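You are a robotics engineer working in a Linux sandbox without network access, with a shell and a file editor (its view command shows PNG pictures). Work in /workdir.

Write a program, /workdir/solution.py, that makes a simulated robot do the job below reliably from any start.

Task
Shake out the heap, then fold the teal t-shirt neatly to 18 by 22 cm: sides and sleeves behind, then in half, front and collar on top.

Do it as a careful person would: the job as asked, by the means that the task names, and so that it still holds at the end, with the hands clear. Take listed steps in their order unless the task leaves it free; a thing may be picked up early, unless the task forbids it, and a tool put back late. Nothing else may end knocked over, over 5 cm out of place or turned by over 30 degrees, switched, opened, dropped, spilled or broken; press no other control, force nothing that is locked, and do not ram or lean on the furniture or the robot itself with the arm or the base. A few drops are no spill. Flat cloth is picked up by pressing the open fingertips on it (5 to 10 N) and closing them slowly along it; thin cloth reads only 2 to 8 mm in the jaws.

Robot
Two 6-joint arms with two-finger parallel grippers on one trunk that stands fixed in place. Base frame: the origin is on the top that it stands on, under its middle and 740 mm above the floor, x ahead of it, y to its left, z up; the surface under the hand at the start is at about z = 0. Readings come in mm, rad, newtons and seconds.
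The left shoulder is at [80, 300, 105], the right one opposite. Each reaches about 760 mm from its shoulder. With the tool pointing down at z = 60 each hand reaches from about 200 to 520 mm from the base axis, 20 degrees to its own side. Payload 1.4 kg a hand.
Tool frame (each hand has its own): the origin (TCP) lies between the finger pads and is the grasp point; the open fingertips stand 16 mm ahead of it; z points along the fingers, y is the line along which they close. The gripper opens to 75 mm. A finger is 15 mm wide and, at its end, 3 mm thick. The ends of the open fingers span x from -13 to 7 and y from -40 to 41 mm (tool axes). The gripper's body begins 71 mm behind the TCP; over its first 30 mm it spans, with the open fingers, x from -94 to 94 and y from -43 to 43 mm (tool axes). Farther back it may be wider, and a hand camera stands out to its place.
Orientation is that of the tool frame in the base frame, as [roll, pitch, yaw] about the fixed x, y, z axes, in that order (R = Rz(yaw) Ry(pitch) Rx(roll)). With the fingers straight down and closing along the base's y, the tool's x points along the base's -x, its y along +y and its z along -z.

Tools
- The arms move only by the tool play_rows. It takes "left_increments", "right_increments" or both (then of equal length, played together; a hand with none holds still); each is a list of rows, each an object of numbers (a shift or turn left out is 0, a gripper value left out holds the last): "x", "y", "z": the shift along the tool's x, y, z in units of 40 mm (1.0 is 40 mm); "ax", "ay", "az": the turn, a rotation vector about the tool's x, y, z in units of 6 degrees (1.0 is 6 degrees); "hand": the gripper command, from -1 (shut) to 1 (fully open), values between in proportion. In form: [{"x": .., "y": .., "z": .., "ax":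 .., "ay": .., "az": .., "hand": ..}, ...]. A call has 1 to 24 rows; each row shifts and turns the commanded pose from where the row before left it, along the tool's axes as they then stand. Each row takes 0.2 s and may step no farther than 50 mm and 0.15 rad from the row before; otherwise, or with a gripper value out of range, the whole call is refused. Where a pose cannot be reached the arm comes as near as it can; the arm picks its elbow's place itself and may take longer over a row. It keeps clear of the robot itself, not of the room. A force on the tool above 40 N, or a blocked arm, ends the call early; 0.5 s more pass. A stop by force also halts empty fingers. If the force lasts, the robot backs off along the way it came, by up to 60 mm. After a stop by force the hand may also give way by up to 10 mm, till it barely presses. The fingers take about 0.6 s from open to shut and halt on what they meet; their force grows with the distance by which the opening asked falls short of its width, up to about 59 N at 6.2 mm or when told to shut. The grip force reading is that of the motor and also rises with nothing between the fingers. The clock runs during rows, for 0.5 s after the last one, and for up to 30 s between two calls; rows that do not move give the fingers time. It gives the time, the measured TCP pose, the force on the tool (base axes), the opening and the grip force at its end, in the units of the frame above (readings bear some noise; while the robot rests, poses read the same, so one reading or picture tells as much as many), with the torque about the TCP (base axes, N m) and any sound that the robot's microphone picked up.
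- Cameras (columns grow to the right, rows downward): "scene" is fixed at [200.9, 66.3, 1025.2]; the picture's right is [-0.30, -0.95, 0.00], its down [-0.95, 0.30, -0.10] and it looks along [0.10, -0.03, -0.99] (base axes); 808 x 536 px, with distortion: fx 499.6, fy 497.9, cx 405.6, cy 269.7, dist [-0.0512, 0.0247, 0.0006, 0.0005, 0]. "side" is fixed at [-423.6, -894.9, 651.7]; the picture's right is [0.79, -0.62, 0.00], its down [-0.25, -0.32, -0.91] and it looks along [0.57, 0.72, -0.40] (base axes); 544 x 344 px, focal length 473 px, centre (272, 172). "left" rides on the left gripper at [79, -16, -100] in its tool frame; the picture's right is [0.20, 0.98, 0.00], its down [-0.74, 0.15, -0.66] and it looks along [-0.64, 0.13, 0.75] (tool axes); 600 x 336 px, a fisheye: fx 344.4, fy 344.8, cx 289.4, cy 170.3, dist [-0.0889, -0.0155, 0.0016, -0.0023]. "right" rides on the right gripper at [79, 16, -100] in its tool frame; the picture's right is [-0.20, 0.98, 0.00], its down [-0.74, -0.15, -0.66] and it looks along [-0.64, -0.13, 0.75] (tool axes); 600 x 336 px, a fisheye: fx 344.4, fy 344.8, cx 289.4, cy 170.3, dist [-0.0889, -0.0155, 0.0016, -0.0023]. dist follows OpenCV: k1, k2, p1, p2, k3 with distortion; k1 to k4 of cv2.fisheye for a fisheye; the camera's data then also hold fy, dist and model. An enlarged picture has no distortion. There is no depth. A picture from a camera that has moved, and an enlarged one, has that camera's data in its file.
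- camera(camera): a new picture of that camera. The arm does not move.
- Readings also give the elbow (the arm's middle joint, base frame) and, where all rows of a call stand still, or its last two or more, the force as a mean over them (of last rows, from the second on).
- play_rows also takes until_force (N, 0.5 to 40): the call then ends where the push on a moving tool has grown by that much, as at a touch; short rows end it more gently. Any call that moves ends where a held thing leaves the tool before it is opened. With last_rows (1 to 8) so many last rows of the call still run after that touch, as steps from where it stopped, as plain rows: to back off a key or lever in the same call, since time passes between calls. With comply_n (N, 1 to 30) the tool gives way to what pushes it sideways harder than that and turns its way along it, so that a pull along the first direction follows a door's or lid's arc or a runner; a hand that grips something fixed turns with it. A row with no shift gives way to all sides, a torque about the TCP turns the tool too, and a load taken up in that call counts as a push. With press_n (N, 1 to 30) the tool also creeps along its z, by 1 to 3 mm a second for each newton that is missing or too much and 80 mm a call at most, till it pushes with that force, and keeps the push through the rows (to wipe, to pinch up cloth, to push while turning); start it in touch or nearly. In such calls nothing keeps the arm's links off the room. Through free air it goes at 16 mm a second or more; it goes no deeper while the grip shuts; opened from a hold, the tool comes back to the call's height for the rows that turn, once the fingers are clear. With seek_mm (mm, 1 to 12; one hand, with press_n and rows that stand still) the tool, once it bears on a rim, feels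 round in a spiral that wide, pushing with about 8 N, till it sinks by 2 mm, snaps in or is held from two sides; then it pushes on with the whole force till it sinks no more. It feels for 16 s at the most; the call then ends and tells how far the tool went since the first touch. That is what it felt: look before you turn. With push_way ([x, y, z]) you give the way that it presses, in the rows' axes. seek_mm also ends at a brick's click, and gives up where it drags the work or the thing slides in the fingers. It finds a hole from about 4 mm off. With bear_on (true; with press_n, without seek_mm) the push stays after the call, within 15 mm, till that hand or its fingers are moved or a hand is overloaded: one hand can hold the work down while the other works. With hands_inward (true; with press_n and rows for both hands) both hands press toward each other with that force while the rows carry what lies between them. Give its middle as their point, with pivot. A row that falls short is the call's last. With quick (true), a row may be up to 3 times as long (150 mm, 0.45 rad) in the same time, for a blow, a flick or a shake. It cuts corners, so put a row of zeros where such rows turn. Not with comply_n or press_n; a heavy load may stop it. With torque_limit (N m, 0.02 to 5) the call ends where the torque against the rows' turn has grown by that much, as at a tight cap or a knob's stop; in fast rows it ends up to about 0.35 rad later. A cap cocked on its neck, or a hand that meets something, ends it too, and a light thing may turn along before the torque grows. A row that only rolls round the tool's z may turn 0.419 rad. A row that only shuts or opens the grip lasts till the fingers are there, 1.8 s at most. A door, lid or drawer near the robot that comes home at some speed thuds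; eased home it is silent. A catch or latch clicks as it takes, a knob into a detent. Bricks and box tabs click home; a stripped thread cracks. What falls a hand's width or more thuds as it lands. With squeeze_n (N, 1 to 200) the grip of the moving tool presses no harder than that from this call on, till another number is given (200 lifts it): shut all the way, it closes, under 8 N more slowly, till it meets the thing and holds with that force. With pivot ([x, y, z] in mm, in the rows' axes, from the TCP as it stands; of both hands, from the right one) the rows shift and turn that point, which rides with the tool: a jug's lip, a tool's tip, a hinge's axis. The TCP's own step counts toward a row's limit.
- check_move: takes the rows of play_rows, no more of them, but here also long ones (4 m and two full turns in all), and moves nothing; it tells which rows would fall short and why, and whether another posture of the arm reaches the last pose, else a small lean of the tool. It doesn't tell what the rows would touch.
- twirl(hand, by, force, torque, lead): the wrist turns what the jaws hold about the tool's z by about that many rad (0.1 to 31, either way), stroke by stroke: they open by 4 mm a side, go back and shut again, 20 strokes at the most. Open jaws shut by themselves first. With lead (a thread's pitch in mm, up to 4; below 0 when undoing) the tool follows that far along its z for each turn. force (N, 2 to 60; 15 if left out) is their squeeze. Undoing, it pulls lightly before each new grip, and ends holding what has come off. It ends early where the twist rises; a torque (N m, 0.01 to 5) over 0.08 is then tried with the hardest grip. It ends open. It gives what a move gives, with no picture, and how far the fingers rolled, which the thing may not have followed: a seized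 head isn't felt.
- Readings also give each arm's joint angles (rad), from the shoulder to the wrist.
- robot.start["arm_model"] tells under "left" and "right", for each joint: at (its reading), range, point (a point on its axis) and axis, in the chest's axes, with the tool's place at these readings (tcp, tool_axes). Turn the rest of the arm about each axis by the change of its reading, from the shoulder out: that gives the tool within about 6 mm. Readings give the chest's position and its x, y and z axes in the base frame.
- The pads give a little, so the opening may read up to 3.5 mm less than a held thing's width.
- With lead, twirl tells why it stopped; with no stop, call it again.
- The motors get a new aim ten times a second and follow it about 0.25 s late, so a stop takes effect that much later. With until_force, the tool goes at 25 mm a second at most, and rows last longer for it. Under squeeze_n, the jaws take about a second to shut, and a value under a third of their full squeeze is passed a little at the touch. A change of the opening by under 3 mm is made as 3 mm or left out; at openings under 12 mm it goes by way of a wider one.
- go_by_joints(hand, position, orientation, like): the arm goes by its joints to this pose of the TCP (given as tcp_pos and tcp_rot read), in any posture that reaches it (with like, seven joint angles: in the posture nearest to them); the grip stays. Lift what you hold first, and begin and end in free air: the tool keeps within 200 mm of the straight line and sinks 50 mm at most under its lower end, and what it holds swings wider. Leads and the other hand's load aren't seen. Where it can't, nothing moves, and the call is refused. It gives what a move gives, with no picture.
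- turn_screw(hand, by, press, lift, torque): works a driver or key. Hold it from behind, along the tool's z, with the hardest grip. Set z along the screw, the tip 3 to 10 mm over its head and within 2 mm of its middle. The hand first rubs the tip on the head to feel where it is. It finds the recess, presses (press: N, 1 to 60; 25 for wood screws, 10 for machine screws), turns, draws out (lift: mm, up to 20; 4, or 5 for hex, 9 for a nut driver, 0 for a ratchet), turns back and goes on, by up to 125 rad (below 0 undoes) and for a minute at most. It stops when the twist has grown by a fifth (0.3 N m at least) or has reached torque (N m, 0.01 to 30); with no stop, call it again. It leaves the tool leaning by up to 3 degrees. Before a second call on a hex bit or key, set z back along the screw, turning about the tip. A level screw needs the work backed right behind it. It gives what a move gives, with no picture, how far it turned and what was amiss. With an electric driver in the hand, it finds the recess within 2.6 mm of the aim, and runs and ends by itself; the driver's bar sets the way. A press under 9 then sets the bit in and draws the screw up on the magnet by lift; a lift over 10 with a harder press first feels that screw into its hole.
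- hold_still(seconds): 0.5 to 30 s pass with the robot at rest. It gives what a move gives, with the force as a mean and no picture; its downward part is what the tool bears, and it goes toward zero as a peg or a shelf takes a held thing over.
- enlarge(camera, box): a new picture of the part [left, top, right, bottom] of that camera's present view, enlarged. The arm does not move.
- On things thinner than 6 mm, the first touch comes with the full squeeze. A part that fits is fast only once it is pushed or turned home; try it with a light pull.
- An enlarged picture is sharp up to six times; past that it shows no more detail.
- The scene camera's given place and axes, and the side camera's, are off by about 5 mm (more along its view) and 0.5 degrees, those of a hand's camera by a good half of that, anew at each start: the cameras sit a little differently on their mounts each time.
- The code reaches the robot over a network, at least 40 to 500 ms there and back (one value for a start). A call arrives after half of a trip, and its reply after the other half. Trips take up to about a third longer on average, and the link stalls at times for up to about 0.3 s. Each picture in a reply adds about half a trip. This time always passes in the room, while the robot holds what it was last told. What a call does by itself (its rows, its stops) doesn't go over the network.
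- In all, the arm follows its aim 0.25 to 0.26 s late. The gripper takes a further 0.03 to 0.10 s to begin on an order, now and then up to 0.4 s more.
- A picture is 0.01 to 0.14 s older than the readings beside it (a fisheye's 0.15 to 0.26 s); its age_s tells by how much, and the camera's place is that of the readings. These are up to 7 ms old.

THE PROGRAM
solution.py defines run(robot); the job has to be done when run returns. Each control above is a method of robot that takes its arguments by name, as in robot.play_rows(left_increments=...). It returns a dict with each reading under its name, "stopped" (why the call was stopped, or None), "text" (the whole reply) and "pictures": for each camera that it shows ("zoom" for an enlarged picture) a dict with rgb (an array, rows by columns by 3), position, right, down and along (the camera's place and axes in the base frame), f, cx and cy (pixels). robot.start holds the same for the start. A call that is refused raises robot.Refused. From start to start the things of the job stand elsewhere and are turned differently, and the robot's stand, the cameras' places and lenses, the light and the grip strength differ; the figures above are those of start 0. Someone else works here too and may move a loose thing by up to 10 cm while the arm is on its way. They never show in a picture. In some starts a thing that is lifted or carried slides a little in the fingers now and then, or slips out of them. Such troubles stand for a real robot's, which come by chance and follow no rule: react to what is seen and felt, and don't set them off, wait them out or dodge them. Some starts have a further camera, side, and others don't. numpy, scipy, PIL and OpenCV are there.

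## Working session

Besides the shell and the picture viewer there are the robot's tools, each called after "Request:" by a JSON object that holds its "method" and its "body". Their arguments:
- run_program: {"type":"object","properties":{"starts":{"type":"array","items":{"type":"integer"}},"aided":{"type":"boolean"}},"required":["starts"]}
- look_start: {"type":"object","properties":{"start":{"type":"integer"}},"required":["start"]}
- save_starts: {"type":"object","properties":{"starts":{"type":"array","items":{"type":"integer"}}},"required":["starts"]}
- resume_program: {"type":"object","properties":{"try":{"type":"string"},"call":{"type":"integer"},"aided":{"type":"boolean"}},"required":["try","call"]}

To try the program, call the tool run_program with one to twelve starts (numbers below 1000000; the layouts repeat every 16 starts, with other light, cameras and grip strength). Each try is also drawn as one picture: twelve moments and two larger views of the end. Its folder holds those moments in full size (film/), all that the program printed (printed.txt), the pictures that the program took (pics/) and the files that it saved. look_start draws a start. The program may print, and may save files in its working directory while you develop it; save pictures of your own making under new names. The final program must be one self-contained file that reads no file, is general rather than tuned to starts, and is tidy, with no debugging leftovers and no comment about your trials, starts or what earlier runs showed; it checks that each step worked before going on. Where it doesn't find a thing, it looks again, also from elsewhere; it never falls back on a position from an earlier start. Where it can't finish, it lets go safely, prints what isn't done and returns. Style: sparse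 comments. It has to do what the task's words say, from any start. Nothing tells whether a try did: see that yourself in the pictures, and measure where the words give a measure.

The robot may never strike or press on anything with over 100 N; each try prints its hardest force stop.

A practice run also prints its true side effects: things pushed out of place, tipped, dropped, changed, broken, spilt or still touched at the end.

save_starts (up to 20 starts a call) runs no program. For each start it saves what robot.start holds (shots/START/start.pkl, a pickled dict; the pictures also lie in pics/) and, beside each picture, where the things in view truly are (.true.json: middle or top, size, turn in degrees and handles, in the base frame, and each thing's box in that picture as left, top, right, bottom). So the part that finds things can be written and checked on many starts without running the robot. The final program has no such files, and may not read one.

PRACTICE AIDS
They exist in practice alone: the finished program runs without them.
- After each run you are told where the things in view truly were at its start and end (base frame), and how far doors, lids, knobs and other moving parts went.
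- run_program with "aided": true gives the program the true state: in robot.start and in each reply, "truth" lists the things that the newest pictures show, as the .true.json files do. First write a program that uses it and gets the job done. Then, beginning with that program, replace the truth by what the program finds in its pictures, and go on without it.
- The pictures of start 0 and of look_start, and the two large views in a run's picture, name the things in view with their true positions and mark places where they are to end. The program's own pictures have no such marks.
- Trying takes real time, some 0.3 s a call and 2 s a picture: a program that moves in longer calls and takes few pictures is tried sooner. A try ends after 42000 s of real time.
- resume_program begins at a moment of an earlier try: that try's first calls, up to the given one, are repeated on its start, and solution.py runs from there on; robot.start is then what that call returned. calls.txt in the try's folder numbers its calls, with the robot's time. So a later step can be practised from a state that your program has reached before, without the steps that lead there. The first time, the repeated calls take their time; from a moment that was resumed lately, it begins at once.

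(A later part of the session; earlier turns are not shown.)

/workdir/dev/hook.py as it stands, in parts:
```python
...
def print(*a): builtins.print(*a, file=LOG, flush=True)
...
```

```bash
cd /workdir; cat dev/part2.py
```

```text
# ---------------------------------------------------------------- the job

class Job:
    def __init__(self, robot):
        self.robot = robot
        self.overhead = Overhead(robot.start["pictures"]["scene"])
        self.edge = self.overhead.table_edge
        # An edge that the hands overhang at rest has no wall behind it.
        self.arms = Arms(robot, self.edge if self.edge > 480 else 620)
        self.shunned = self.stale = self.half_width = None
        self.by_hem = self.hem_seen = self.regripped = self.face_up = False
        self.latest, self.hem_tries = "left", 0

    def look(self):
        return View(self.overhead, self.robot.camera(camera="scene")["pictures"]["scene"], self.arms)

    def survey(self):
        """A view with the hands out of the way, and elsewhere if the shirt is not seen then."""
        arms = self.arms
        if any(np.linalg.norm(arms.aim[side].tip - arms.parked(side).tip) > 20 for side in SIDES):
            arms.move(*self.retreat(SIDES))
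        view = self.look()
        if len(view.points) < 12000:
            arms.move(arms.pair(380, 200, 300))
            view = max(view, self.look(), key=lambda seen: len(seen.points))
        if len(view.points) < 4000:
            raise Setback("the shirt is not to be seen")
        return view

    def opening(self, sides, gap=60, poses=None):
        return {side: (poses or self.arms.aim)[side]._replace(gap=gap) for side in sides}

    def raised(self, poses, by, **pace):
        return dict({side: self.arms.like(side, tip + by * UP, axes, gap) for side, (tip, axes, gap) in poses.items()}, **pace)

    def retreat(self, sides):
        """Steps that take open hands up from the cloth and park them."""
        arms = self.arms
        rise = {side: arms.like(side, at(arms.aim[side].tip, max(arms.aim[side].tip[2], 110))) for side in sides}
        return dict(rise, pace=50), {side: arms.parked(side, 75) for side in sides}

    def let_go(self, *sides):
        arms = self.arms
        arms.move(self.opening(sides), *self.retreat(sides))
        # A free hand far from its aim shows that the aim was lost track of in a blocked move.
        arms.aim.update({side: arms.pose(side) for side in sides if np.linalg.norm(arms.lag(side)) > 14})

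    def grip_for(self, targets, gap):
        """Pinching poses for targets of place and closing heading; None if one is out of reach."""
        arms, grip = self.arms, {}
        poses = {side: arms.free(side, at(targets[side][0], 0), tilt=0.3) if side in targets else arms.pose(side)
                 for side in SIDES}
        for side, (place, closing) in targets.items():
            axes = pinch_axes(side, place, closing, arms.wall, posture(OTHER[side], *poses[OTHER[side]][:2])[1])
            if axes is None or not 105 < place[0] < self.edge - 12:
                return None
            poses[side] = grip[side] = Pose(at(place, 0), axes, gap)
        return grip

    def pinch(self, targets, gap, seen=None):
        grip = self.grip_for(targets, gap)
        if not grip:
            raise Setback("the place to pinch is out of reach")
        # After a miss the pinch goes deeper and leans, for one finger may have passed over the cloth.
        grips = [{side: self.arms.like(side, tip + at(deeper * heading(targets[side][1] - np.pi / 2), 0), axes @ spin([lean, 0, 0]), gap)
                  for side, (tip, axes, _) in grip.items()} for deeper, lean in ((5, 0.09), (10, -0.09))]
        self.grasp([grip] + grips, seen)

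    def grasp(self, grips, seen=None, over=85):
        """Pinches the cloth; a hand that misses tries the next grip. seen is checked again on arrival."""
        arms = self.arms
        arms.move(self.raised(grips[0], over))
        if seen is not None and self.look().differs(seen):
            raise Setback("the shirt has been moved")
        steps, empty = [], list(grips[0])
        lag = {side: arms.swivel_lag(side) for side in empty}
        for grip in grips:
            poses = {side: grip[side]._replace(tip=grip[side].tip + lag[side]) for side in empty}
            arms.move(*steps, self.raised(poses, 22, pace=50), self.raised(poses, -7, rows=2))
            pressed = {side: self.pressing(side) for side in empty}
            arms.move(pressed, self.opening(empty, 0, pressed))
            empty = [side for side in empty if not arms.holds(side)]
            if not empty:
                return
            steps = [self.raised(self.opening(empty, 0), 40), {"rows": 1}]
        arms.move(*steps)
        raise Setback(f"the {empty[0]} hand caught no cloth")

    def pressing(self, side):
        """The pose in which the fingertips, now on the cloth or nearly, press with about 7 N."""
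        aim, sunk, push = self.arms.aim[side], -self.arms.lag(side)[2], self.arms.state[side + "_force"][2]
        return aim._replace(tip=aim.tip - UP * max(0, 8 - sunk, min(2 * (7 - push), 19 - sunk)))

    def shake(self, top):
        low = {side: pose._replace(tip=pose.tip - 110 * UP) for side, pose in top.items()}
        return [dict(low, rows=1), dict(top, rows=1)] * 2 + [{"rows": 1}]

    # ---- shaking out

    def shake_out(self):
        """Goes from hold to hold until the shirt lies flat, face down, its hem toward the robot."""
        self.by_hem, self.hem_tries, in_a_row = False, 0, 0
        while self.arms.state["clock"] < LAST_SHAKE and in_a_row < 6:
            holding = [side for side in SIDES if self.arms.holds(side)]
            try:
                if not holding:
                    self.take_hold()
                elif len(holding) == 1:
                    self.take_tail(holding[0])
                elif not self.by_hem:
                    self.spread()
                elif self.lay_by_hem():
                    return
                in_a_row = 0
            except Setback as trouble:
                print("setback:", trouble)
                self.by_hem, in_a_row = False, in_a_row + 1
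                empty = [side for side in SIDES if not self.arms.holds(side)]
                if empty and in_a_row < 3:
                    self.let_go(*empty)
                else:
                    self.give_up_hold()
        raise Setback("the shirt could not be spread out")

    def take_hold(self):
        view = self.survey()
        corners, fit = view.square_end()
        needed, self.hem_seen = 0.78 if self.hem_seen else 0.86, False
        if fit > needed and self.hem_tries < 3 and self.grip_for(self.hem_targets(view, corners), 40):
            return self.take_hem(view, corners)
        self.hem_tries = 0
        for lobe in view.lobes(self.shunned):
            for side in SIDES:
                if self.grip_for({side: lobe}, 50):
                    self.stale = side  # a hold on the heap takes in too much cloth to be kept
                    return self.pinch({side: lobe}, 50, view)
        raise Setback("no corner of the shirt is within reach")

    def take_hem(self, view, corners):
        try:
            self.pinch(self.hem_targets(view, corners), 40, view)
            self.by_hem = self.half_span() > 112
        except Setback:
            self.hem_tries += 1
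            self.hem_seen = True
            self.let_go(*SIDES)
            raise

    @staticmethod
    def hem_targets(view, corners):
        across = unit(corners["left"] - corners["right"])
        outward = {side: unit([-across[1], across[0]] + SIGN[side] * across) for side in SIDES}
        return {side: (view.extreme(corners[side], 50, way) - 22 * way, angle(-way) + np.pi / 2)
                for side, way in outward.items()}

    def take_tail(self, side):
        """Hangs the shirt from one hand, draws it out on the table and pinches its far end."""
        arms, sign = self.arms, SIGN[side]
        # If the same hand takes the far end, the shirt comes to lie the other way up.
        taker, self.face_up = side if self.face_up else OTHER[side], False
        x, y, z = arms.aim[side].tip

        def to(*tip, **pace):
            return {side: arms.free(side, tip), **pace}

        top = to(260, -200 * sign, 540)
        arms.move(to(max(x, 200), 0.8 * y, max(z, 170)), to(260, -40 * sign, 380), top, *self.shake(top),
                  {"rows": 1}, holding=[side])
        arms.move(to(260, -200 * sign, 480, pace=60), to(270, 60 * sign, 270, pace=60),
                  to(280, 310 * sign, 95, pace=60), holding=[side])
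        self.regripped, self.shunned = False, None
        view = self.look()
        tail = view.tail(arms.tip(side)) if len(view.points) else None
        if tail is None or not self.grip_for({taker: tail}, 40):
            arms.move(to(280, 100 * sign, 50))
            self.shunned = arms.tip(side)
            return self.let_go(side)
        if taker == side:
            self.let_go(side)
        self.pinch({taker: tail}, 40)
        self.latest, stale, self.stale = taker, self.stale, None
        if taker != side and (side == stale or self.half_span() < 175):
            self.let_go(side)

    def lift(self, x, half, z):
        arms = self.arms
        rise = {side: arms.free(side, [max(tip[0], 230), tip[1], max(tip[2], 130)])
                for side, (tip, _, _) in arms.aim.items()}
        return rise, arms.pair(max(x, 300), half - 15, 280), arms.pair(x, half, z)

    def half_span(self):
        return np.linalg.norm(self.arms.tip("left") - self.arms.tip("right")) / 2

    def spread(self):
        """Shakes the shirt between both hands, lays it down and takes a better hold."""
        arms = self.arms
        half = min(self.half_span() + 8, 215)
        arms.move(*self.lift(245, half, 470), holding=SIDES)
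        while arms.lag("left")[1] - arms.lag("right")[1] < 15 and half < 245:
            half += 16
            arms.move(arms.pair(245, half, 470), holding=SIDES)
        half = self.half_span() - 10
        end = min(arms.wall - 65, self.edge - 48, 470)
        top = arms.pair(245, half, 470)
        # A hem has to land while the hands move outward; hanging corners part best on a flat slope.
        midway = 295 if self.regripped else min(295, end - 130)
        arms.move(top, *self.shake(top), arms.pair(max(210, half - 10), half, 398, rows=2),
                  arms.pair(midway, half, 215, pace=50), arms.pair(end, half, 60, pace=50), holding=SIDES)
        view = self.look()
        if view.square_end()[1] > 0.86:
            self.hem_seen = True
            self.let_go(*SIDES)
        elif half < 155 and len(view.points) > 100000 and not self.hem_tries:
            self.by_hem = True
        elif len(view.points) > 42000 and not self.regripped:
            self.regrip(view)
        else:
            # The new hold is given up, and then the old one too.
            self.stale = OTHER[self.latest]
            self.let_go(self.latest)

    def regrip(self, view):
        """The hand nearer to the corner that hangs between the hands takes that corner instead."""
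        arms = self.arms
        hands = arms.tip(self.latest), arms.tip(OTHER[self.latest])
        place, _ = next(view.hanging_corners(*hands))
        side = "left" if place[1] > 0 else "right"
        for last in (False, True):
            arms.move(self.opening([side]), {side: arms.free(side, [400, 300 * SIGN[side], 170])})
            view = self.look()
            target = min(view.hanging_corners(*hands), key=lambda corner: np.linalg.norm(corner[0] - place))
            try:
                self.pinch({side: target}, 30)
                self.latest, self.regripped = side, True
                return
            except Setback:
                if last:
                    raise

    def lay_by_hem(self):
        """Shakes the shirt by its hem and lays it down collar first; tells whether it then lies right."""
        arms = self.arms
        half = max(self.half_span() + 6, 130)
        far = min(arms.wall - 24, 535)
        near = max(far - 437, 84) if self.edge > 480 else 84
        top = arms.pair(330, half, 490)
        arms.move(*self.lift(330, half, 490), *self.shake(top), holding=SIDES)

        def end(x, z, **pace):
            return dict({side: arms.like(side, [x, half * SIGN[side], z], mirrored_axes(side, -50, 4, 0))
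                         for side in SIDES}, **pace)

        arms.move(arms.pair(far - 30, half, 470, rows=4), arms.pair(far, half, 450, rows=2), arms.pair(far, half, 410, rows=2),
                  arms.pair(far - 40, half, 370, pace=35), arms.pair(300, half, 200, pace=45), end(near + 55, 40, pace=45),
                  end(near, 10, pace=30), end(near, -2), holding=SIDES)
        self.by_hem, self.face_up = False, self.look().print_area > 2500
        if self.face_up:
            arms.move(*self.lift(300, half, 300), holding=SIDES)
            self.let_go("left")
            return False
        arms.move(self.opening(SIDES, 38), end(near + 10, 60, pace=40), arms.pair(230, 220, 120), self.retreat(SIDES)[1])
        self.hem_tries += 1
        return self.lies_flat(self.survey())

    def lies_flat(self, view):
        frame = Frame(view)
        out = np.concatenate([frame.side(view, side, 220)[1] for side in SIDES])
        half, self.half_width = np.median(out), frame.half_width
        shoulders = min(frame.reach(view, side, frame.length - 125) for side in SIDES)
        return (frame.length > SHIRT_LENGTH - 25 and half > 140 and np.percentile(abs(out - half), 90) < 14
                and shoulders > half - 15 and abs(frame.across[0]) < 0.2 and view.print_area < 800)

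    # ---- folding

    def inspect(self, folded):
        """A view of the shirt and its axes; the sides that are folded have to show straight creases."""
        view = self.survey()
        frame = Frame(view, folded, self.half_width)
        for side in folded:
            out = frame.side(view, side, frame.crease_length)[1]
            if len(out) < 20 or np.percentile(abs(out - STRIP_WIDTH / 2), 88) > 20:
                raise Setback(f"the {side} side is not folded straight")
        return view, frame

    def choose(self, folds, steps):
        """The first way of folding that the arms can reach."""
        for fold in folds:
            if self.arms.reaches(*steps(fold)):
                return fold
        raise Setback("the fold is out of reach")

    def try_grasp(self, grips, view):
        try:
            self.grasp(grips, view, 60)
            return True
        except Setback as trouble:
            print("setback:", trouble)
            self.let_go(*SIDES)
            return False

    def fold_sides(self):
        self.fold_side("left", ())
        self.fold_side("right", ("left",))

    def fold_side(self, side, folded):
        for _ in range(2):
            view, frame = self.inspect(folded)
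            plans = [SideFold(self.arms, view, frame, side, stance) for stance in SideFold.POSTURES]
            fold = self.choose(sorted(plans, key=lambda plan: plan.cramped),
                               lambda plan: [self.raised(plan.grips[0], 60), plan.grips[0], self.opening(SIDES, 0, plan.grips[0]),
                                             *plan.carry(), *plan.leave()])
            if self.try_grasp(fold.grips, view):
                fold.station = {hand: frame.local(self.arms.aim[hand].tip[:2])[0] for hand in SIDES}
                self.arms.move(*fold.carry(), holding=SIDES)
                return self.arms.move(*fold.leave(), self.retreat(SIDES)[1])
        raise Setback(f"the {side} edge could not be picked up")

    def take_strip(self, places):
        """Pinches the strip at the places that are picked in a fresh view."""
        for _ in range(2):
            view = self.survey()
            frame = Frame(view, SIDES)
            if self.try_grasp([HalfFold.grip(self.arms, frame, places(view, frame, depth)) for depth in (15, 19, 11)], view):
                return frame
        raise Setback("the folded strip could not be picked up")

    def bring_collar_up(self):
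        """Draws a collar that hangs over the table's edge onto the table."""
        def waist(view, frame, depth):
            return {side: frame.world(225, SIGN[side] * (frame.reach(view, side, 225) + 4 - depth)) for side in SIDES}

        frame = self.take_strip(waist)
        way = frame.origin[0] + SHIRT_LENGTH + 22 - self.edge
        fold = self.choose((HalfFold(self.arms, frame, posture, 0) for posture in HalfFold.POSTURES),
                           lambda plan: plan.pleat(way) + plan.leave(0))
        self.arms.move(*fold.pleat(way), holding=SIDES)
        self.arms.move(*fold.leave(0), self.retreat(SIDES)[1])

    def fold_in_half(self):
        arms = self.arms
        if self.inspect(SIDES)[0].overhangs:
            self.bring_collar_up()
        frame = self.take_strip(HalfFold.shoulders)
        # The strip is drawn straight and its hem clear of the camera post's foot.
        way = max(0, min(100 + SHIRT_LENGTH - frame.origin[0] - frame.length,
                         arms.wall - 42 - max(arms.tip(side)[0] for side in SIDES)))
        arms.move(dict({side: arms.like(side, at(arms.tip(side)[:2] + way * frame.along, 18)) for side in SIDES}, pace=14),
                  holding=SIDES)
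        frame = Frame(self.look(), SIDES)
        fold = self.choose((HalfFold(arms, frame, posture, short) for short in (-10, 2, 14, 26) for posture in HalfFold.POSTURES),
                           lambda plan: plan.carry() + plan.leave())
        arms.move(*fold.carry(), holding=SIDES)
        arms.move(*fold.leave(), self.retreat(SIDES)[1])
        self.check_packet()

    def check_packet(self):
        view = self.survey()
        width, length = sorted(cv2.minAreaRect(np.float32(view.outline))[1])
        area, print_area = view.packet()
        if max(abs(length - FOLDED_LENGTH), abs(width - FOLDED_WIDTH)) > 20 or area < 0.88 * width * length:
            raise Setback(f"it measures {width / 10:.1f} by {length / 10:.1f} cm, or is uneven")
        if print_area < 2200:
            raise Setback("its front is not on top")

    def give_up_hold(self):
        """Lowers whatever is held, lets go and parks the hands."""
        arms = self.arms
        for _ in range(2):
            try:
                held = {side: arms.like(side, np.minimum(arms.aim[side].tip, [self.edge - 55, np.inf, 60]))
                        for side in SIDES if arms.holds(side)}
                if held:
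                    arms.move(held)
                return self.let_go(*SIDES)
            except Setback:
                with suppress(Setback):
                    arms.move(self.opening(SIDES))


def run(robot):
    job = Job(robot)
    stages = {"shaken out": job.shake_out, "folded at its sides": job.fold_sides, "folded in half": job.fold_in_half}
    for _ in range(4):
        done = 0
        try:
            for stage in stages.values():
                stage()
                done += 1
            print("The shirt is shaken out and folded.")
            return
        except Setback as trouble:
            print("setback:", trouble)
            job.give_up_hold()
        if job.arms.state["clock"] > LAST_BEGINNING:
            break
    print(f"Not done: the shirt is not properly {', nor '.join(list(stages)[done:])}.")
```

```bash
cd /workdir; cat dev/hook.py dev/exp.py dev/fake3.py dev/fake.py dev/top.py dev/seq.sh dev/build.sh; ls runs | tail -30; nproc
```

```text
# ================================================================ development only
import os, pickle, time, sys, traceback, builtins
START = int((re.findall(r'_start(\d+)', os.getcwd()) or [-1])[-1])
LOG = open('log.txt', 'w'); T0 = time.time(); COUNT = [0, 0]; LIMIT = [9999]
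np.set_printoptions(precision=2, suppress=True, linewidth=200)
def print(*a): builtins.print(*a, file=LOG, flush=True)
class Timeout(Exception): pass
class Spy:
    def __init__(s, robot): s.r = robot; s.Refused = robot.Refused; s.start = s.last = robot.start if 'scene' in (robot.start.get('pictures') or {}) else {**robot.start, **robot.camera(camera='scene')}
    def __getattr__(s, name):
        def call(**kw):
            s.last = getattr(s.r, name)(**kw); COUNT[1] += 1; return s.last
        return call
_move = Arms.move
def move(self, *steps, **kw):
    if self.state['clock'] > LIMIT[0]: raise Timeout()
    try: _move(self, *steps, **kw)
    finally:
        r = self.state
        odd = [l for l in r['text'].split('\n') if not l.startswith(('left_', 'right_', 'chest', 'clock', 'stops so')) and 'joints allow' not in l]
        if odd: print('   !', odd)
        print(f"#{COUNT[1]} [{r['clock']:.1f}|{time.time()-T0:.0f}] {sys._getframe(1).f_code.co_name}", ' | '.join(
            f"{k[0]} {np.round(self.tip(k)).astype(int)} e{np.round(-self.lag(k)).astype(int)} F{np.round(r[k+'_force']).astype(int)} o{r[k+'_opening']} f{r[k+'_finger_force']:.0f} t{np.degrees(np.arcsin(self.pose(k).axes[2,1])):.0f}" for k in SIDES if any(k in s for s in steps)))
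Arms.move = move
_look = Job.look
def px(p): return tuple(int(v) for v in (np.asarray(p)[:2] - CORNER)[::-1])
def save(view): cv2.imwrite(view.name + '.jpg', view.im[::-1, ::-1, ::-1][60:, 160:880])
def look(self):
    view = _look(self); r = self.robot.last; p = r['pictures']['scene']; call = COUNT[1]
    f = sys._getframe(1); tag = f.f_code.co_name
    if tag == 'grasp': return view
    if tag == 'survey': tag = f.f_back.f_code.co_name
    if tag == 'inspect': tag = f.f_back.f_back.f_code.co_name
    truth = ([t for t in r.get('truth') or [] if 'shirt' in t['name']] or [None])[0]
    rec = {'scene': p, 'truth': truth, 'read': {k: v for k, v in self.arms.state.items() if k != 'pictures'}}
    view.im = view.top.copy()
    if len(view.points) and ZOOM:
        uv = View.sample(self.overhead.lookup.transpose(2, 0, 1)[0], view.outline), View.sample(self.overhead.lookup.transpose(2, 0, 1)[1], view.outline)
        box = [max(uv[0].min() - 8, 0), max(uv[1].min() - 8, 0), min(uv[0].max() + 8, 807), min(uv[1].max() + 8, 535)]
        if tag.startswith(('fold', 'lay', 'take_st', 'check')) and f.f_code.co_name == 'survey':
            rec['zoom'] = self.robot.enlarge(camera='scene', box=[int(v) for v in box])['pictures']['zoom']
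    COUNT[0] += 1; view.name = f'v{COUNT[0]:02d}_{tag}'
    pickle.dump(rec, open(view.name + '.pkl', 'wb'))
    if 'zoom' in rec: cv2.imwrite('z' + view.name[1:] + '.jpg', rec['zoom']['rgb'][..., ::-1])
    print(f'#{call}   ', view.name, 'area', len(view.points), 'print', view.print_area, *(('open', truth['lies_open'], 'top', truth['top_z'], np.array(truth['own_corners'] + [truth['neck']]).astype(int).tolist()) if truth else ()))
    if truth:
        for q in truth['own_corners'] + [truth['neck']]: cv2.circle(view.im, px(q), 4, (255, 0, 0), 1)
    self.shown = view; save(view)
    return view
Job.look = look
_grasp = Job.grasp
def grasp(self, poses, *a):
    for k, (tip, axes, gap) in poses[0].items():
        d = axes[:2, 1]; xy = tip[:2]
        cv2.line(self.shown.im, px(xy + gap / 2 * d), px(xy - gap / 2 * d), (255, 255, 0), 2)
        print('    pinch', k, xy, 'closing %.0f' % np.degrees(angle(d)), 'fingers', axes[:, 2])
    save(self.shown)
    return _grasp(self, poses, *a)
Job.grasp = grasp
_path = Arms.path
def path(self, steps):
    out = _path(self, steps); least = (999,)
    for i in range(len(next(iter(out.values())))):
        now = {k: out[k][i] if k in out else self.aim[k] for k in SIDES}
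        a, b = (posture(k, *now[k][:2])[1] for k in SIDES)
        d = np.linalg.norm(a[:, None] - b, axis=2) - RADII[:, None] - RADII
        least = min(least, (round(d.min()), 'row', i, 'balls', *map(int, np.unravel_index(d.argmin(), d.shape))))
        for k in out:
            m = room(k, *now[k][:2], self.wall)
            if m < 0.0: print('    ? room', k, i, now[k].tip, round(m, 2))
    if least[0] < 15: print('    ? arms apart', least)
    return out
Arms.path = path
def after(cls, name, report):
    real = getattr(cls, name)
    def patched(self, *a, **k):
        out = real(self, *a, **k); report(self, out, *a); return out
    setattr(cls, name, patched)
after(View, 'square_end', lambda s, out: print('fit', out[1], 0))
def frame_report(s, out, view, folded=(), *a):
    print('frame', s.origin, s.along, s.length)
    for k in folded or SIDES: print('   side', k, s.side(view, k, s.length - 20)[1][::4].round())
after(Frame, '__init__', frame_report)
after(Job, 'lies_flat', lambda s, out, *a: print('flat', out))
after(Job, 'choose', lambda s, f, *a: isinstance(f, SideFold) and print('   sidefold', f.lean, f.cramped, [(k, int(f.station[k]), int(v[0][0]), int(v[-1][0])) for k, v in f.arcs.items()]))
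after(HalfFold, '__init__', lambda s, out, *a: print('   halffold', a[-2:], s.held))
after(Arms, 'reaches', lambda s, out, *a: out or print('plan refused', s.robot.last['text'][:300]))
def packet_report(s, out):
    w, l = sorted(cv2.minAreaRect(np.float32(s.outline))[1]); print('folded', w, l, out[0] / w / l, out[1], np.hypot(*s.points.T).min())
after(View, 'packet', packet_report)
ZOOM = True
full_run = run
def run(robot):
    print('began', time.strftime('%H:%M:%S'), os.getcwd())
    try: experiment(Spy(robot))
    except Exception: print(traceback.format_exc())
def experiment(robot):
    LIMIT[0] = 290
    if START in (29, 30):
        real = Job.grip_for
        def grip_for(self, targets, gap):
            if sys._getframe(1).f_code.co_name == 'take_hold' and list(targets) == ['left'] and self.arms.state['clock'] < 5: return None
            return real(self, targets, gap)
        Job.grip_for = grip_for
    if START % 16 == 2:
        init, step = SideFold.__init__, SideFold.step
        shift = {82: -28, 114: 22}.get(START, 0)
        def carry(self):
            steps, s0 = [], self.station[self.side]
            for row in range(9):
                self.station[self.side] = s0 + shift * min(1, (row + 1) / 7)
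                steps.append(self.step({hand: self.arcs[hand][row] for hand in SIDES}, (row + 1) / 9))
            self.station[self.side] = s0
            return steps
        def leave(self, real=SideFold.leave):
            self.station[self.side] += shift; out = real(self); self.station[self.side] -= shift
            return out
        SideFold.carry, SideFold.leave = carry, leave
        real_half = Job.fold_in_half
        def half(self):
            try: real_half(self)
            except Setback as e: print('setback:', e)
            raise Timeout()
        Job.fold_in_half = half
    full_run(robot)
"""kinematic stand-in that feeds given saved pictures in turn: fake3.py START pkl..."""
import sys,os,pickle,runpy,numpy as np
sys.path.insert(0,'/workdir/dev')
from fake import Fake
class F(Fake):
    def camera(s,camera):
        f=sys._getframe(1); names=[]
        while f: names.append(f.f_code.co_name); f=f.f_back
        if 'grasp' not in names: s.i+=1
        d=pickle.load(open(s.files[min(s.i,len(s.files)-1)],'rb'))
        r=s.reply(); r['pictures'][camera]=d['scene']; s.t+=.3; return r
    def reply(s):
        r=Fake.reply(s); tip={k:s.p[k]+s.R[k]@[-3,0,16] for k in s.p}
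        for k in s.p: r[k+'_tcp_pos'][2]+=max(0,2-tip[k][2])
        return r
no=int(sys.argv[1]); files=[os.path.abspath(f) for f in sys.argv[2:]]
d=f'/tmp/fake/x_start{no}'; os.makedirs(d,exist_ok=True); os.chdir(d)
r=F(no%16); r.i=-1; r.files=files; r.start['pictures']['scene']=pickle.load(open(files[0],'rb'))['scene']
runpy.run_path('/workdir/solution.py')['run'](r); print(open('log.txt').read())
"""kinematic stand-in: catches coding errors and unreachable rows before a slow run"""
import sys,os,pickle,runpy,numpy as np,tempfile,json
sys.path.insert(0,'/workdir/dev')
from lib0 import ik,Rot
class Fake:
    class Refused(Exception): pass
    def __init__(s,no):
        s.start=pickle.load(open(f'/workdir/shots/{no}/start.pkl','rb')); s.tr=json.load(open(f'/workdir/shots/{no}/pics/000_scene.true.json'))['things']; s.start['truth']=s.tr
        s.p={k:np.array(s.start[k+'_tcp_pos']) for k in('left','right')}; s.R={k:Rot.from_euler('xyz',s.start[k+'_tcp_rot']).as_matrix() for k in s.p}; s.t=0; s.g={k:75 for k in s.p}
    def reply(s):
        r={'stopped':None,'text':'clock','clock':s.t,'pictures':{},'truth':s.tr}
        for k in s.p: r.update({k+'_tcp_pos':list(s.p[k]),k+'_tcp_rot':list(Rot.from_matrix(s.R[k]).as_euler('xyz')),k+'_force':[0,0,0],k+'_opening':s.g[k],k+'_finger_force':0})
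        return r
    def play_rows(s,quick=False,**kw):
        for k in s.p:
            rows=kw.get(k+'_increments')
            if not rows: continue
            assert len(rows)<=24; n=len(rows)
            for row in rows:
                d=np.array([row.get(a,0) for a in 'xyz'])*40; w=np.radians(6)*np.array([row.get(a,0) for a in('ax','ay','az')])
                f=3 if quick else 1
                assert np.linalg.norm(d)<=50*f and np.linalg.norm(w)<=0.15*f,(d,w); assert abs(row.get('hand',0))<=1
                s.p[k]=s.p[k]+s.R[k]@d; s.R[k]=s.R[k]@Rot.from_rotvec(w).as_matrix()
                if 'hand' in row: s.g[k]=max(4,(row['hand']+1)*37.5)
                m,q,pt=ik(k,s.p[k],s.R[k])
                if m<0: print('   FAKE unreachable',k,np.round(s.p[k]),np.round(q,2),round(m,2))
        s.t+=0.2*n+0.7; return s.reply()
    def check_move(s,**kw):
        assert all(len(v)<=24 for v in kw.values() if isinstance(v,list)); return s.reply()
    def hold_still(s,seconds): s.t+=seconds; return s.reply()
    def camera(s,camera): r=s.reply(); r['pictures'][camera]=s.start['pictures'][camera]; s.t+=.3; return r
    def enlarge(s,camera,box): r=s.reply(); r['pictures']['zoom']=s.start['pictures'][camera]; s.t+=.3; return r
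if __name__=='__main__':
    for no in map(int,sys.argv[1:]):
        d=f'/tmp/fake/x_start{no}'; os.makedirs(d,exist_ok=True); os.chdir(d)
        runpy.run_path('/workdir/solution.py')['run'](Fake(no%16))
"""metric top views with a grid from saved zooms: top.py out.png cols pkl..."""
import sys,pickle,os
exec(open('/workdir/dev/part1.py').read())
def top(f,k=1.15,x0=30,x1=570,y=240):
    d=pickle.load(open(f,'rb')); run=os.path.dirname(f); no=int(run.split('_start')[-1])
    pic=d.get('zoom',d['scene']); ov=Overhead(d['scene'])
    first=sorted(g for g in os.listdir(run) if g.endswith('.pkl'))[0]
    X,Y=np.meshgrid(np.arange(x1,x0,-1/k),np.arange(y,-y,-1/k),indexing='ij')
    got={}
    class O(Overhead):
        def set_up(s,p,shift,scale): got['c']=shift,scale; Overhead.set_up(s,p,shift,scale)
    O(pickle.load(open(os.path.join(run,first),'rb'))['scene']); shift,scale=got['c']
    z=(X+1j*Y)*scale+shift; P=np.dstack([z.real,z.imag,np.full(X.shape,8.)])
    im=cv2.remap(d['scene']['rgb'],project(d['scene'],P),None,cv2.INTER_CUBIC)
    if 'zoom' in d: cv2.remap(pic['rgb'],project(pic,P),None,cv2.INTER_CUBIC,dst=im,borderMode=cv2.BORDER_TRANSPARENT)
    im=np.ascontiguousarray(im[...,::-1])
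    for x in range(50,x1,50):
        for yy in range(-200,201,50): cv2.drawMarker(im,(int((y-yy)*k),int((x1-x)*k)),(0,0,255) if yy==0 or x%100==0 and yy%100==0 else (0,0,0),cv2.MARKER_CROSS,5)
        if x%100==0: cv2.putText(im,str(x),(2,int((x1-x)*k)+4),0,.4,(0,0,160))
    cv2.putText(im,os.path.basename(run)+'/'+os.path.basename(f)[:-4],(2,12),0,.45,(0,0,255)); return im
ims=[top(f) for f in sys.argv[3:]]; c=int(sys.argv[2]); ims+=[ims[0]*0]*(-len(ims)%c)
cv2.imwrite(sys.argv[1],np.vstack([np.hstack(ims[i:i+c]) for i in range(0,len(ims),c)]))
#!/bin/sh
for d in "$@"; do echo -n "$(basename $d): "; grep -E "^#[0-9]+ +v[0-9]+_|^fit|setback|^folded|^flat|refused|Timeout$" $d/log.txt | awk '/^fit/{printf "(%.2f,%d) ",$2,$3; next} /setback/{sub(/setback: /,""); printf "[!%s] ",substr($0,1,42); next} /^folded/{printf "<%dx%d %.2f %d> ",$2,$3,$4,$5; next} /^flat/{printf "flat? "; next} /refused/{printf "x"; next} /Timeout/{printf "TIMEOUT"; next} {n=substr($2,2,2); sub(/v[0-9]+_/,"",$2); printf "%s%s:%d ",n,substr($2,1,1) substr($2,6,1),$4/1000}'; echo; done
#!/bin/sh
cd /workdir; cat dev/part1.py dev/part2.py dev/hook.py ${1:-dev/exp.py} > solution.py
026_start7
026_start8
027_start10
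027_start13
027_start15
027_start18
027_start19
027_start2
027_start3
027_start5
029_start21
029_start22
029_start24
029_start26
029_start28
029_start34
029_start35
029_start50
030_start114
030_start16
030_start17
030_start20
030_start23
030_start25
030_start27
030_start29
030_start30
030_start31
030_start66
030_start82
2
```

```bash
cd /workdir; ls runs/030_start20 runs/030_start25; tail -32 runs/030_start20/log.txt | cut -c1-260; tail -32 runs/030_start25/log.txt | cut -c1-260
```

```text
runs/030_start20:
calls.txt
film
film.png
log.txt
pics
printed.txt
solution.py
v01_take_hold.jpg
v01_take_hold.pkl
v02_take_tail.jpg
v02_take_tail.pkl
v03_take_tail.jpg
v03_take_tail.pkl
v04_spread.jpg
v04_spread.pkl
v05_regrip.jpg
v05_regrip.pkl
v06_spread.jpg
v06_spread.pkl
v07_take_hold.jpg
v07_take_hold.pkl
v08_lay_by_hem.jpg
v08_lay_by_hem.pkl
v09_lay_by_hem.jpg
v09_lay_by_hem.pkl
v10_fold_side.jpg
v10_fold_side.pkl
v11_fold_side.jpg
v11_fold_side.pkl
v12_fold_in_half.jpg
v12_fold_in_half.pkl
v13_take_strip.jpg
v13_take_strip.pkl
v14_fold_in_half.jpg
v14_fold_in_half.pkl
v15_check_packet.jpg
v15_check_packet.pkl
z09_lay_by_hem.jpg
z10_fold_side.jpg
z11_fold_side.jpg
z12_fold_in_half.jpg
z13_take_strip.jpg
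z15_check_packet.jpg

runs/030_start25:
calls.txt
film
film.png
log.txt
pics
printed.txt
solution.py
v01_take_hold.jpg
v01_take_hold.pkl
v02_take_tail.jpg
v02_take_tail.pkl
v03_take_tail.jpg
v03_take_tail.pkl
v04_spread.jpg
v04_spread.pkl
v05_regrip.jpg
v05_regrip.pkl
v06_spread.jpg
v06_spread.pkl
v07_take_hold.jpg
v07_take_hold.pkl
v08_lay_by_hem.jpg
v08_lay_by_hem.pkl
v09_lay_by_hem.jpg
v09_lay_by_hem.pkl
v10_fold_side.jpg
v10_fold_side.pkl
v11_fold_side.jpg
v11_fold_side.pkl
v12_fold_in_half.jpg
v12_fold_in_half.pkl
v13_take_strip.jpg
v13_take_strip.pkl
v14_fold_in_half.jpg
v14_fold_in_half.pkl
v15_check_packet.jpg
v15_check_packet.pkl
z09_lay_by_hem.jpg
z10_fold_side.jpg
z11_fold_side.jpg
z12_fold_in_half.jpg
z13_take_strip.jpg
z15_check_packet.jpg
   sidefold 17 False [('right', 305, 158, 62), ('left', 45, 135, 47)]
    pinch right [ 372.05 -171.25] closing 129 fingers [ 0.16  0.15 -0.98]
    pinch left [ 112.51 -137.23] closing 87 fingers [-0.29  0.1  -0.95]
#60 [140.2|4992] grasp l [ 115 -136   63] e[2 1 3] F[-3  5 -1] o35.6 f0 t-2 | r [ 367 -174   62] e[-5 -3  2] F[-2 -1  0] o35.6 f0 t0
#62 [142.3|5021] grasp l [ 112 -138   12] e[ 2 -1 19] F[0 3 3] o35.6 f0 t3 | r [ 375 -171    4] e[ 3  0 11] F[1 0 8] o35.6 f0 t0
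#63 [144.4|5102] grasp l [ 112 -141   10] e[ 2 -4 18] F[0 1 5] o2.3 f55 t3 | r [ 374 -167    5] e[ 2  4 12] F[1 1 7] o2.3 f55 t1
#64 [147.0|5188] fold_side l [116 -46  26] e[ 3 -3 -2] F[ 1 -1  0] o2.0 f55 t-42 | r [371 -68  27] e[-3 -3  2] F[-2 -1  0] o2.3 f55 t-5
#65 [151.0|5265] fold_side l [289 406 165] e[-1 -4  0] F[-1 -2 -2] o74.9 f0 t-0 | r [ 294 -412  163] e[ 4 -2 -2] F[0 0 0] o74.9 f0 t-0
#66    v12_fold_in_half area 73155 print 2 open 0.52 top 51.0 [[77, -33, 19], [75, 25, 17], [426, 15, 21], [360, -103, 24], [492, -4, 2]]
frame [73.18 -1.32] [ 1.   -0.05] 427.238953066062
   side left [85. 86. 87. 88. 88. 88. 89. 91. 91. 91. 89. 90. 90. 91. 91. 88.]
   side right [84. 83. 86. 87. 88. 88. 89. 89. 89. 88. 86. 97. 90. 91. 90. 78.]
#68    v13_take_strip area 73148 print 2 open 0.52 top 51.0 [[77, -33, 19], [75, 25, 17], [426, 15, 21], [360, -103, 24], [492, -4, 2]]
frame [73.18 -1.32] [ 1.   -0.05] 427.2366222329098
   side left [85. 86. 87. 87. 88. 88. 89. 91. 91. 91. 89. 90. 90. 91. 91. 88.]
   side right [84. 83. 86. 87. 88. 88. 89. 89. 89. 88. 86. 97. 91. 92. 90. 78.]
    pinch left [480.23  49.21] closing 42 fingers [ 0.36 -0.4  -0.84]
    pinch right [428.96 -97.17] closing 132 fingers [ 0.4   0.36 -0.84]
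#70 [155.7|5283] grasp l [482  55  65] e[2 5 5] F[-4  2 -2] o35.6 f0 t0 | r [ 424 -103   59] e[-5 -6 -1] F[-2 -2  0] o36.0 f0 t0
#72 [157.7|5306] grasp l [490  45  13] e[12  0 20] F[1 1 5] o35.6 f0 t1 | r [436 -93   9] e[ 8  1 16] F[ 1 -1  4] o36.0 f0 t-0
#73 [159.8|5377] grasp l [489  40  14] e[11 -5 21] F[1 0 5] o2.6 f55 t1 | r [438 -88   9] e[10  7 19] F[-1  0  4] o4.3 f54 t-1
#74 [161.5|5433] fold_in_half l [514  37  22] e[-3 -1  4] F[-4  1 -1] o2.6 f54 t0 | r [463 -89  20] e[-3  1  2] F[-3 -1 -1] o4.3 f53 t-0
#75    v14_fold_in_half area 67631 print 0 open 0.5 top 51.0 [[108, -33, 16], [105, 18, 18], [458, 12, 21], [399, -91, 34], [524, -5, 2]]
frame [104.   -7.7] [ 1.   -0.04] 427.4532097530414
   side left [85. 85. 86. 86. 86. 88. 89. 90. 91. 91. 90. 90. 88. 87. 85.]
   side right [83. 84. 85. 86. 87. 87. 88. 88. 88. 89. 87. 88. 86.]
   halffold ((-80, 26, 15), -10) {'left': array([407.95,  59.78]), 'right': array([361.35, -67.85])}
#77 [167.0|5682] fold_in_half l [134  47  26] e[ 6 -8  8] F[2 0 4] o2.6 f55 t15 | r [177 -69  26] e[7 5 8] F[ 2 -1  3] o4.0 f52 t-16
#78 [170.7|5819] fold_in_half l [286 407 166] e[-4 -3  1] F[-2 -1 -3] o74.9 f0 t0 | r [ 295 -413  166] e[ 5 -3  1] F[-2  2 -2] o74.9 f0 t-0
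#79    v15_check_packet area 27337 print 0 open 0.27 top 57.0 [[81, -28, 13], [79, 24, 18], [230, -5, 8], [199, -70, 10], [163, 42, 35]]
folded 184.82899475097656 213.1005096435547 0.959018287530792 6504 77.0
The shirt is shaken out and folded.
#60 [125.1|5493] grasp l [ 126 -143   60] e[2 3 0] F[-2  5 -2] o35.8 f0 t-2 | r [ 383 -187   62] e[-4 -5  2] F[-2  0  0] o35.5 f0 t1
#62 [126.5|5517] grasp l [ 123 -145    6] e[ 1  1 13] F[-1  5  2] o35.9 f0 t4 | r [ 390 -182    4] e[ 4 -2 11] F[0 0 6] o35.5 f0 t0
#63 [127.7|5562] grasp l [ 122 -146    5] e[ 0  0 19] F[1 0 4] o1.9 f52 t4 | r [ 387 -176    4] e[ 1  4 13] F[0 0 8] o2.0 f52 t1
#64 [130.1|5655] fold_side l [121 -34  24] e[ 3  0 -4] F[ 1 -2 -1] o1.9 f52 t-42 | r [379 -37  28] e[-2 -3  3] F[-2 -5  0] o2.0 f52 t-5
#65 [133.5|5737] fold_side l [290 408 164] e[ 0 -2 -1] F[-2 -2 -3] o75.0 f0 t-0 | r [ 289 -411  163] e[-1 -1 -2] F[-1  1 -1] o74.8 f0 t-0
#66    v12_fold_in_half area 73592 print 43 open 0.51 top 44.0 [[70, -36, 18], [72, 31, 17], [417, 32, 18], [386, -49, 22], [493, 14, 2]]
frame [68.13 -8.92] [1.   0.01] 436.5204533690335
   side left [91. 90. 91. 91. 91. 89. 87. 83. 83. 85. 85. 83. 85. 84. 85. 85. 83.]
   side right [86. 87. 89. 91. 91. 92. 91. 90. 90. 87. 84. 83. 83. 84. 82. 78. 77.]
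#68    v13_take_strip area 73602 print 28 open 0.51 top 44.0 [[70, -36, 18], [72, 31, 17], [417, 32, 18], [386, -49, 22], [493, 14, 2]]
frame [68.15 -8.94] [1.   0.01] 436.493376282829
   side left [91. 90. 91. 91. 91. 89. 87. 83. 83. 85. 85. 83. 84. 84. 85. 85. 83.]
   side right [86. 87. 89. 91. 91. 92. 91. 90. 90. 87. 84. 83. 83. 84. 82. 78. 77.]
    pinch left [478.01  66.78] closing 46 fingers [ 0.39 -0.38 -0.84]
    pinch right [468.65 -68.64] closing 136 fingers [ 0.38  0.39 -0.84]
#70 [136.2|5752] grasp l [475  71  63] e[-3  4  3] F[1 1 1] o36.0 f0 t-0 | r [468 -74  63] e[-1 -5  3] F[0 0 0] o35.8 f0 t-0
#72 [137.5|5776] grasp l [481  65   2] e[5 0 9] F[1 0 2] o36.0 f0 t0 | r [477 -63  13] e[10  2 20] F[1 0 3] o35.9 f0 t-1
#73 [139.7|5844] grasp l [486  60   0] e[ 9 -5 16] F[0 0 3] o2.8 f52 t0 | r [477 -59  14] e[10  5 21] F[1 0 4] o2.8 f52 t-1
#74 [141.1|5886] fold_in_half l [508  60  21] e[-2  0  3] F[-4  1 -1] o2.8 f52 t0 | r [499 -57  21] e[-1  2  3] F[-3 -1  0] o2.8 f52 t-0
#75    v14_fold_in_half area 70013 print 31 open 0.49 top 44.0 [[104, -36, 18], [103, 27, 16], [451, 32, 17], [423, -49, 22], [521, 19, 2]]
frame [100.23 -11.98] [1.   0.02] 424.49887438884105
   side left [89. 90. 90. 91. 90. 89. 87. 82. 83. 86. 86. 84. 84. 85. 86.]
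   side right [87. 87. 89. 90. 91. 91. 90. 90. 88. 87. 85. 83. 83.]
   halffold ((-80, 26, 15), -10) {'left': array([409.1 ,  61.92]), 'right': array([397.57, -54.88])}
    ? arms apart (3, 'row', 20, 'balls', 5, 5)
    ? arms apart (5, 'row', 17, 'balls', 5, 5)
#77 [145.7|6078] fold_in_half l [124  41  25] e[ 4 -6  7] F[0 0 2] o2.5 f52 t15 | r [139 -60  27] e[5 9 9] F[3 0 2] o2.8 f52 t-15
    ? arms apart (3, 'row', 2, 'balls', 5, 5)
#78 [149.1|6154] fold_in_half l [290 409 163] e[ 0 -1 -2] F[-2 -2 -2] o74.5 f0 t0 | r [ 291 -410  164] e[ 1  0 -1] F[-2  2 -3] o75.0 f0 t-0
#79    v15_check_packet area 37157 print 5855 open 0.26 top 49.0 [[81, -33, 19], [85, 30, 11], [163, 27, 15], [206, -78, 12], [101, -3, 40]]
folded 194.136474609375 207.93328857421875 0.9549776801319838 5699 82.02438661763951
The shirt is shaken out and folded.
```

```bash
cd /workdir; L=""; for s in 20 25 16 23; do L="$L $(ls runs/030_start$s/v*take_strip.pkl | tail -1) $(ls runs/030_start$s/v*fold_in_half.pkl | tail -1) $(ls runs/030_start$s/v*check_packet.pkl | tail -1)"; done; echo $L; python3 dev/top.py /tmp/a.png 3 $L; python3 -c "
import cv2; im=cv2.imread('/tmp/a.png'); print(im.shape); cv2.imwrite('/tmp/a1.png', im[:im.shape[0]//2]); cv2.imwrite('/tmp/a2.png', im[im.shape[0]//2:])"
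```

```text
runs/030_start20/v13_take_strip.pkl runs/030_start20/v14_fold_in_half.pkl runs/030_start20/v15_check_packet.pkl runs/030_start25/v13_take_strip.pkl runs/030_start25/v14_fold_in_half.pkl runs/030_start25/v15_check_packet.pkl runs/030_start16/v13_take_strip.pkl runs/030_start16/v14_fold_in_half.pkl runs/030_start16/v15_check_packet.pkl runs/030_start23/v13_take_strip.pkl runs/030_start23/v14_fold_in_half.pkl runs/030_start23/v15_check_packet.pkl
(2484, 1656, 3)
```

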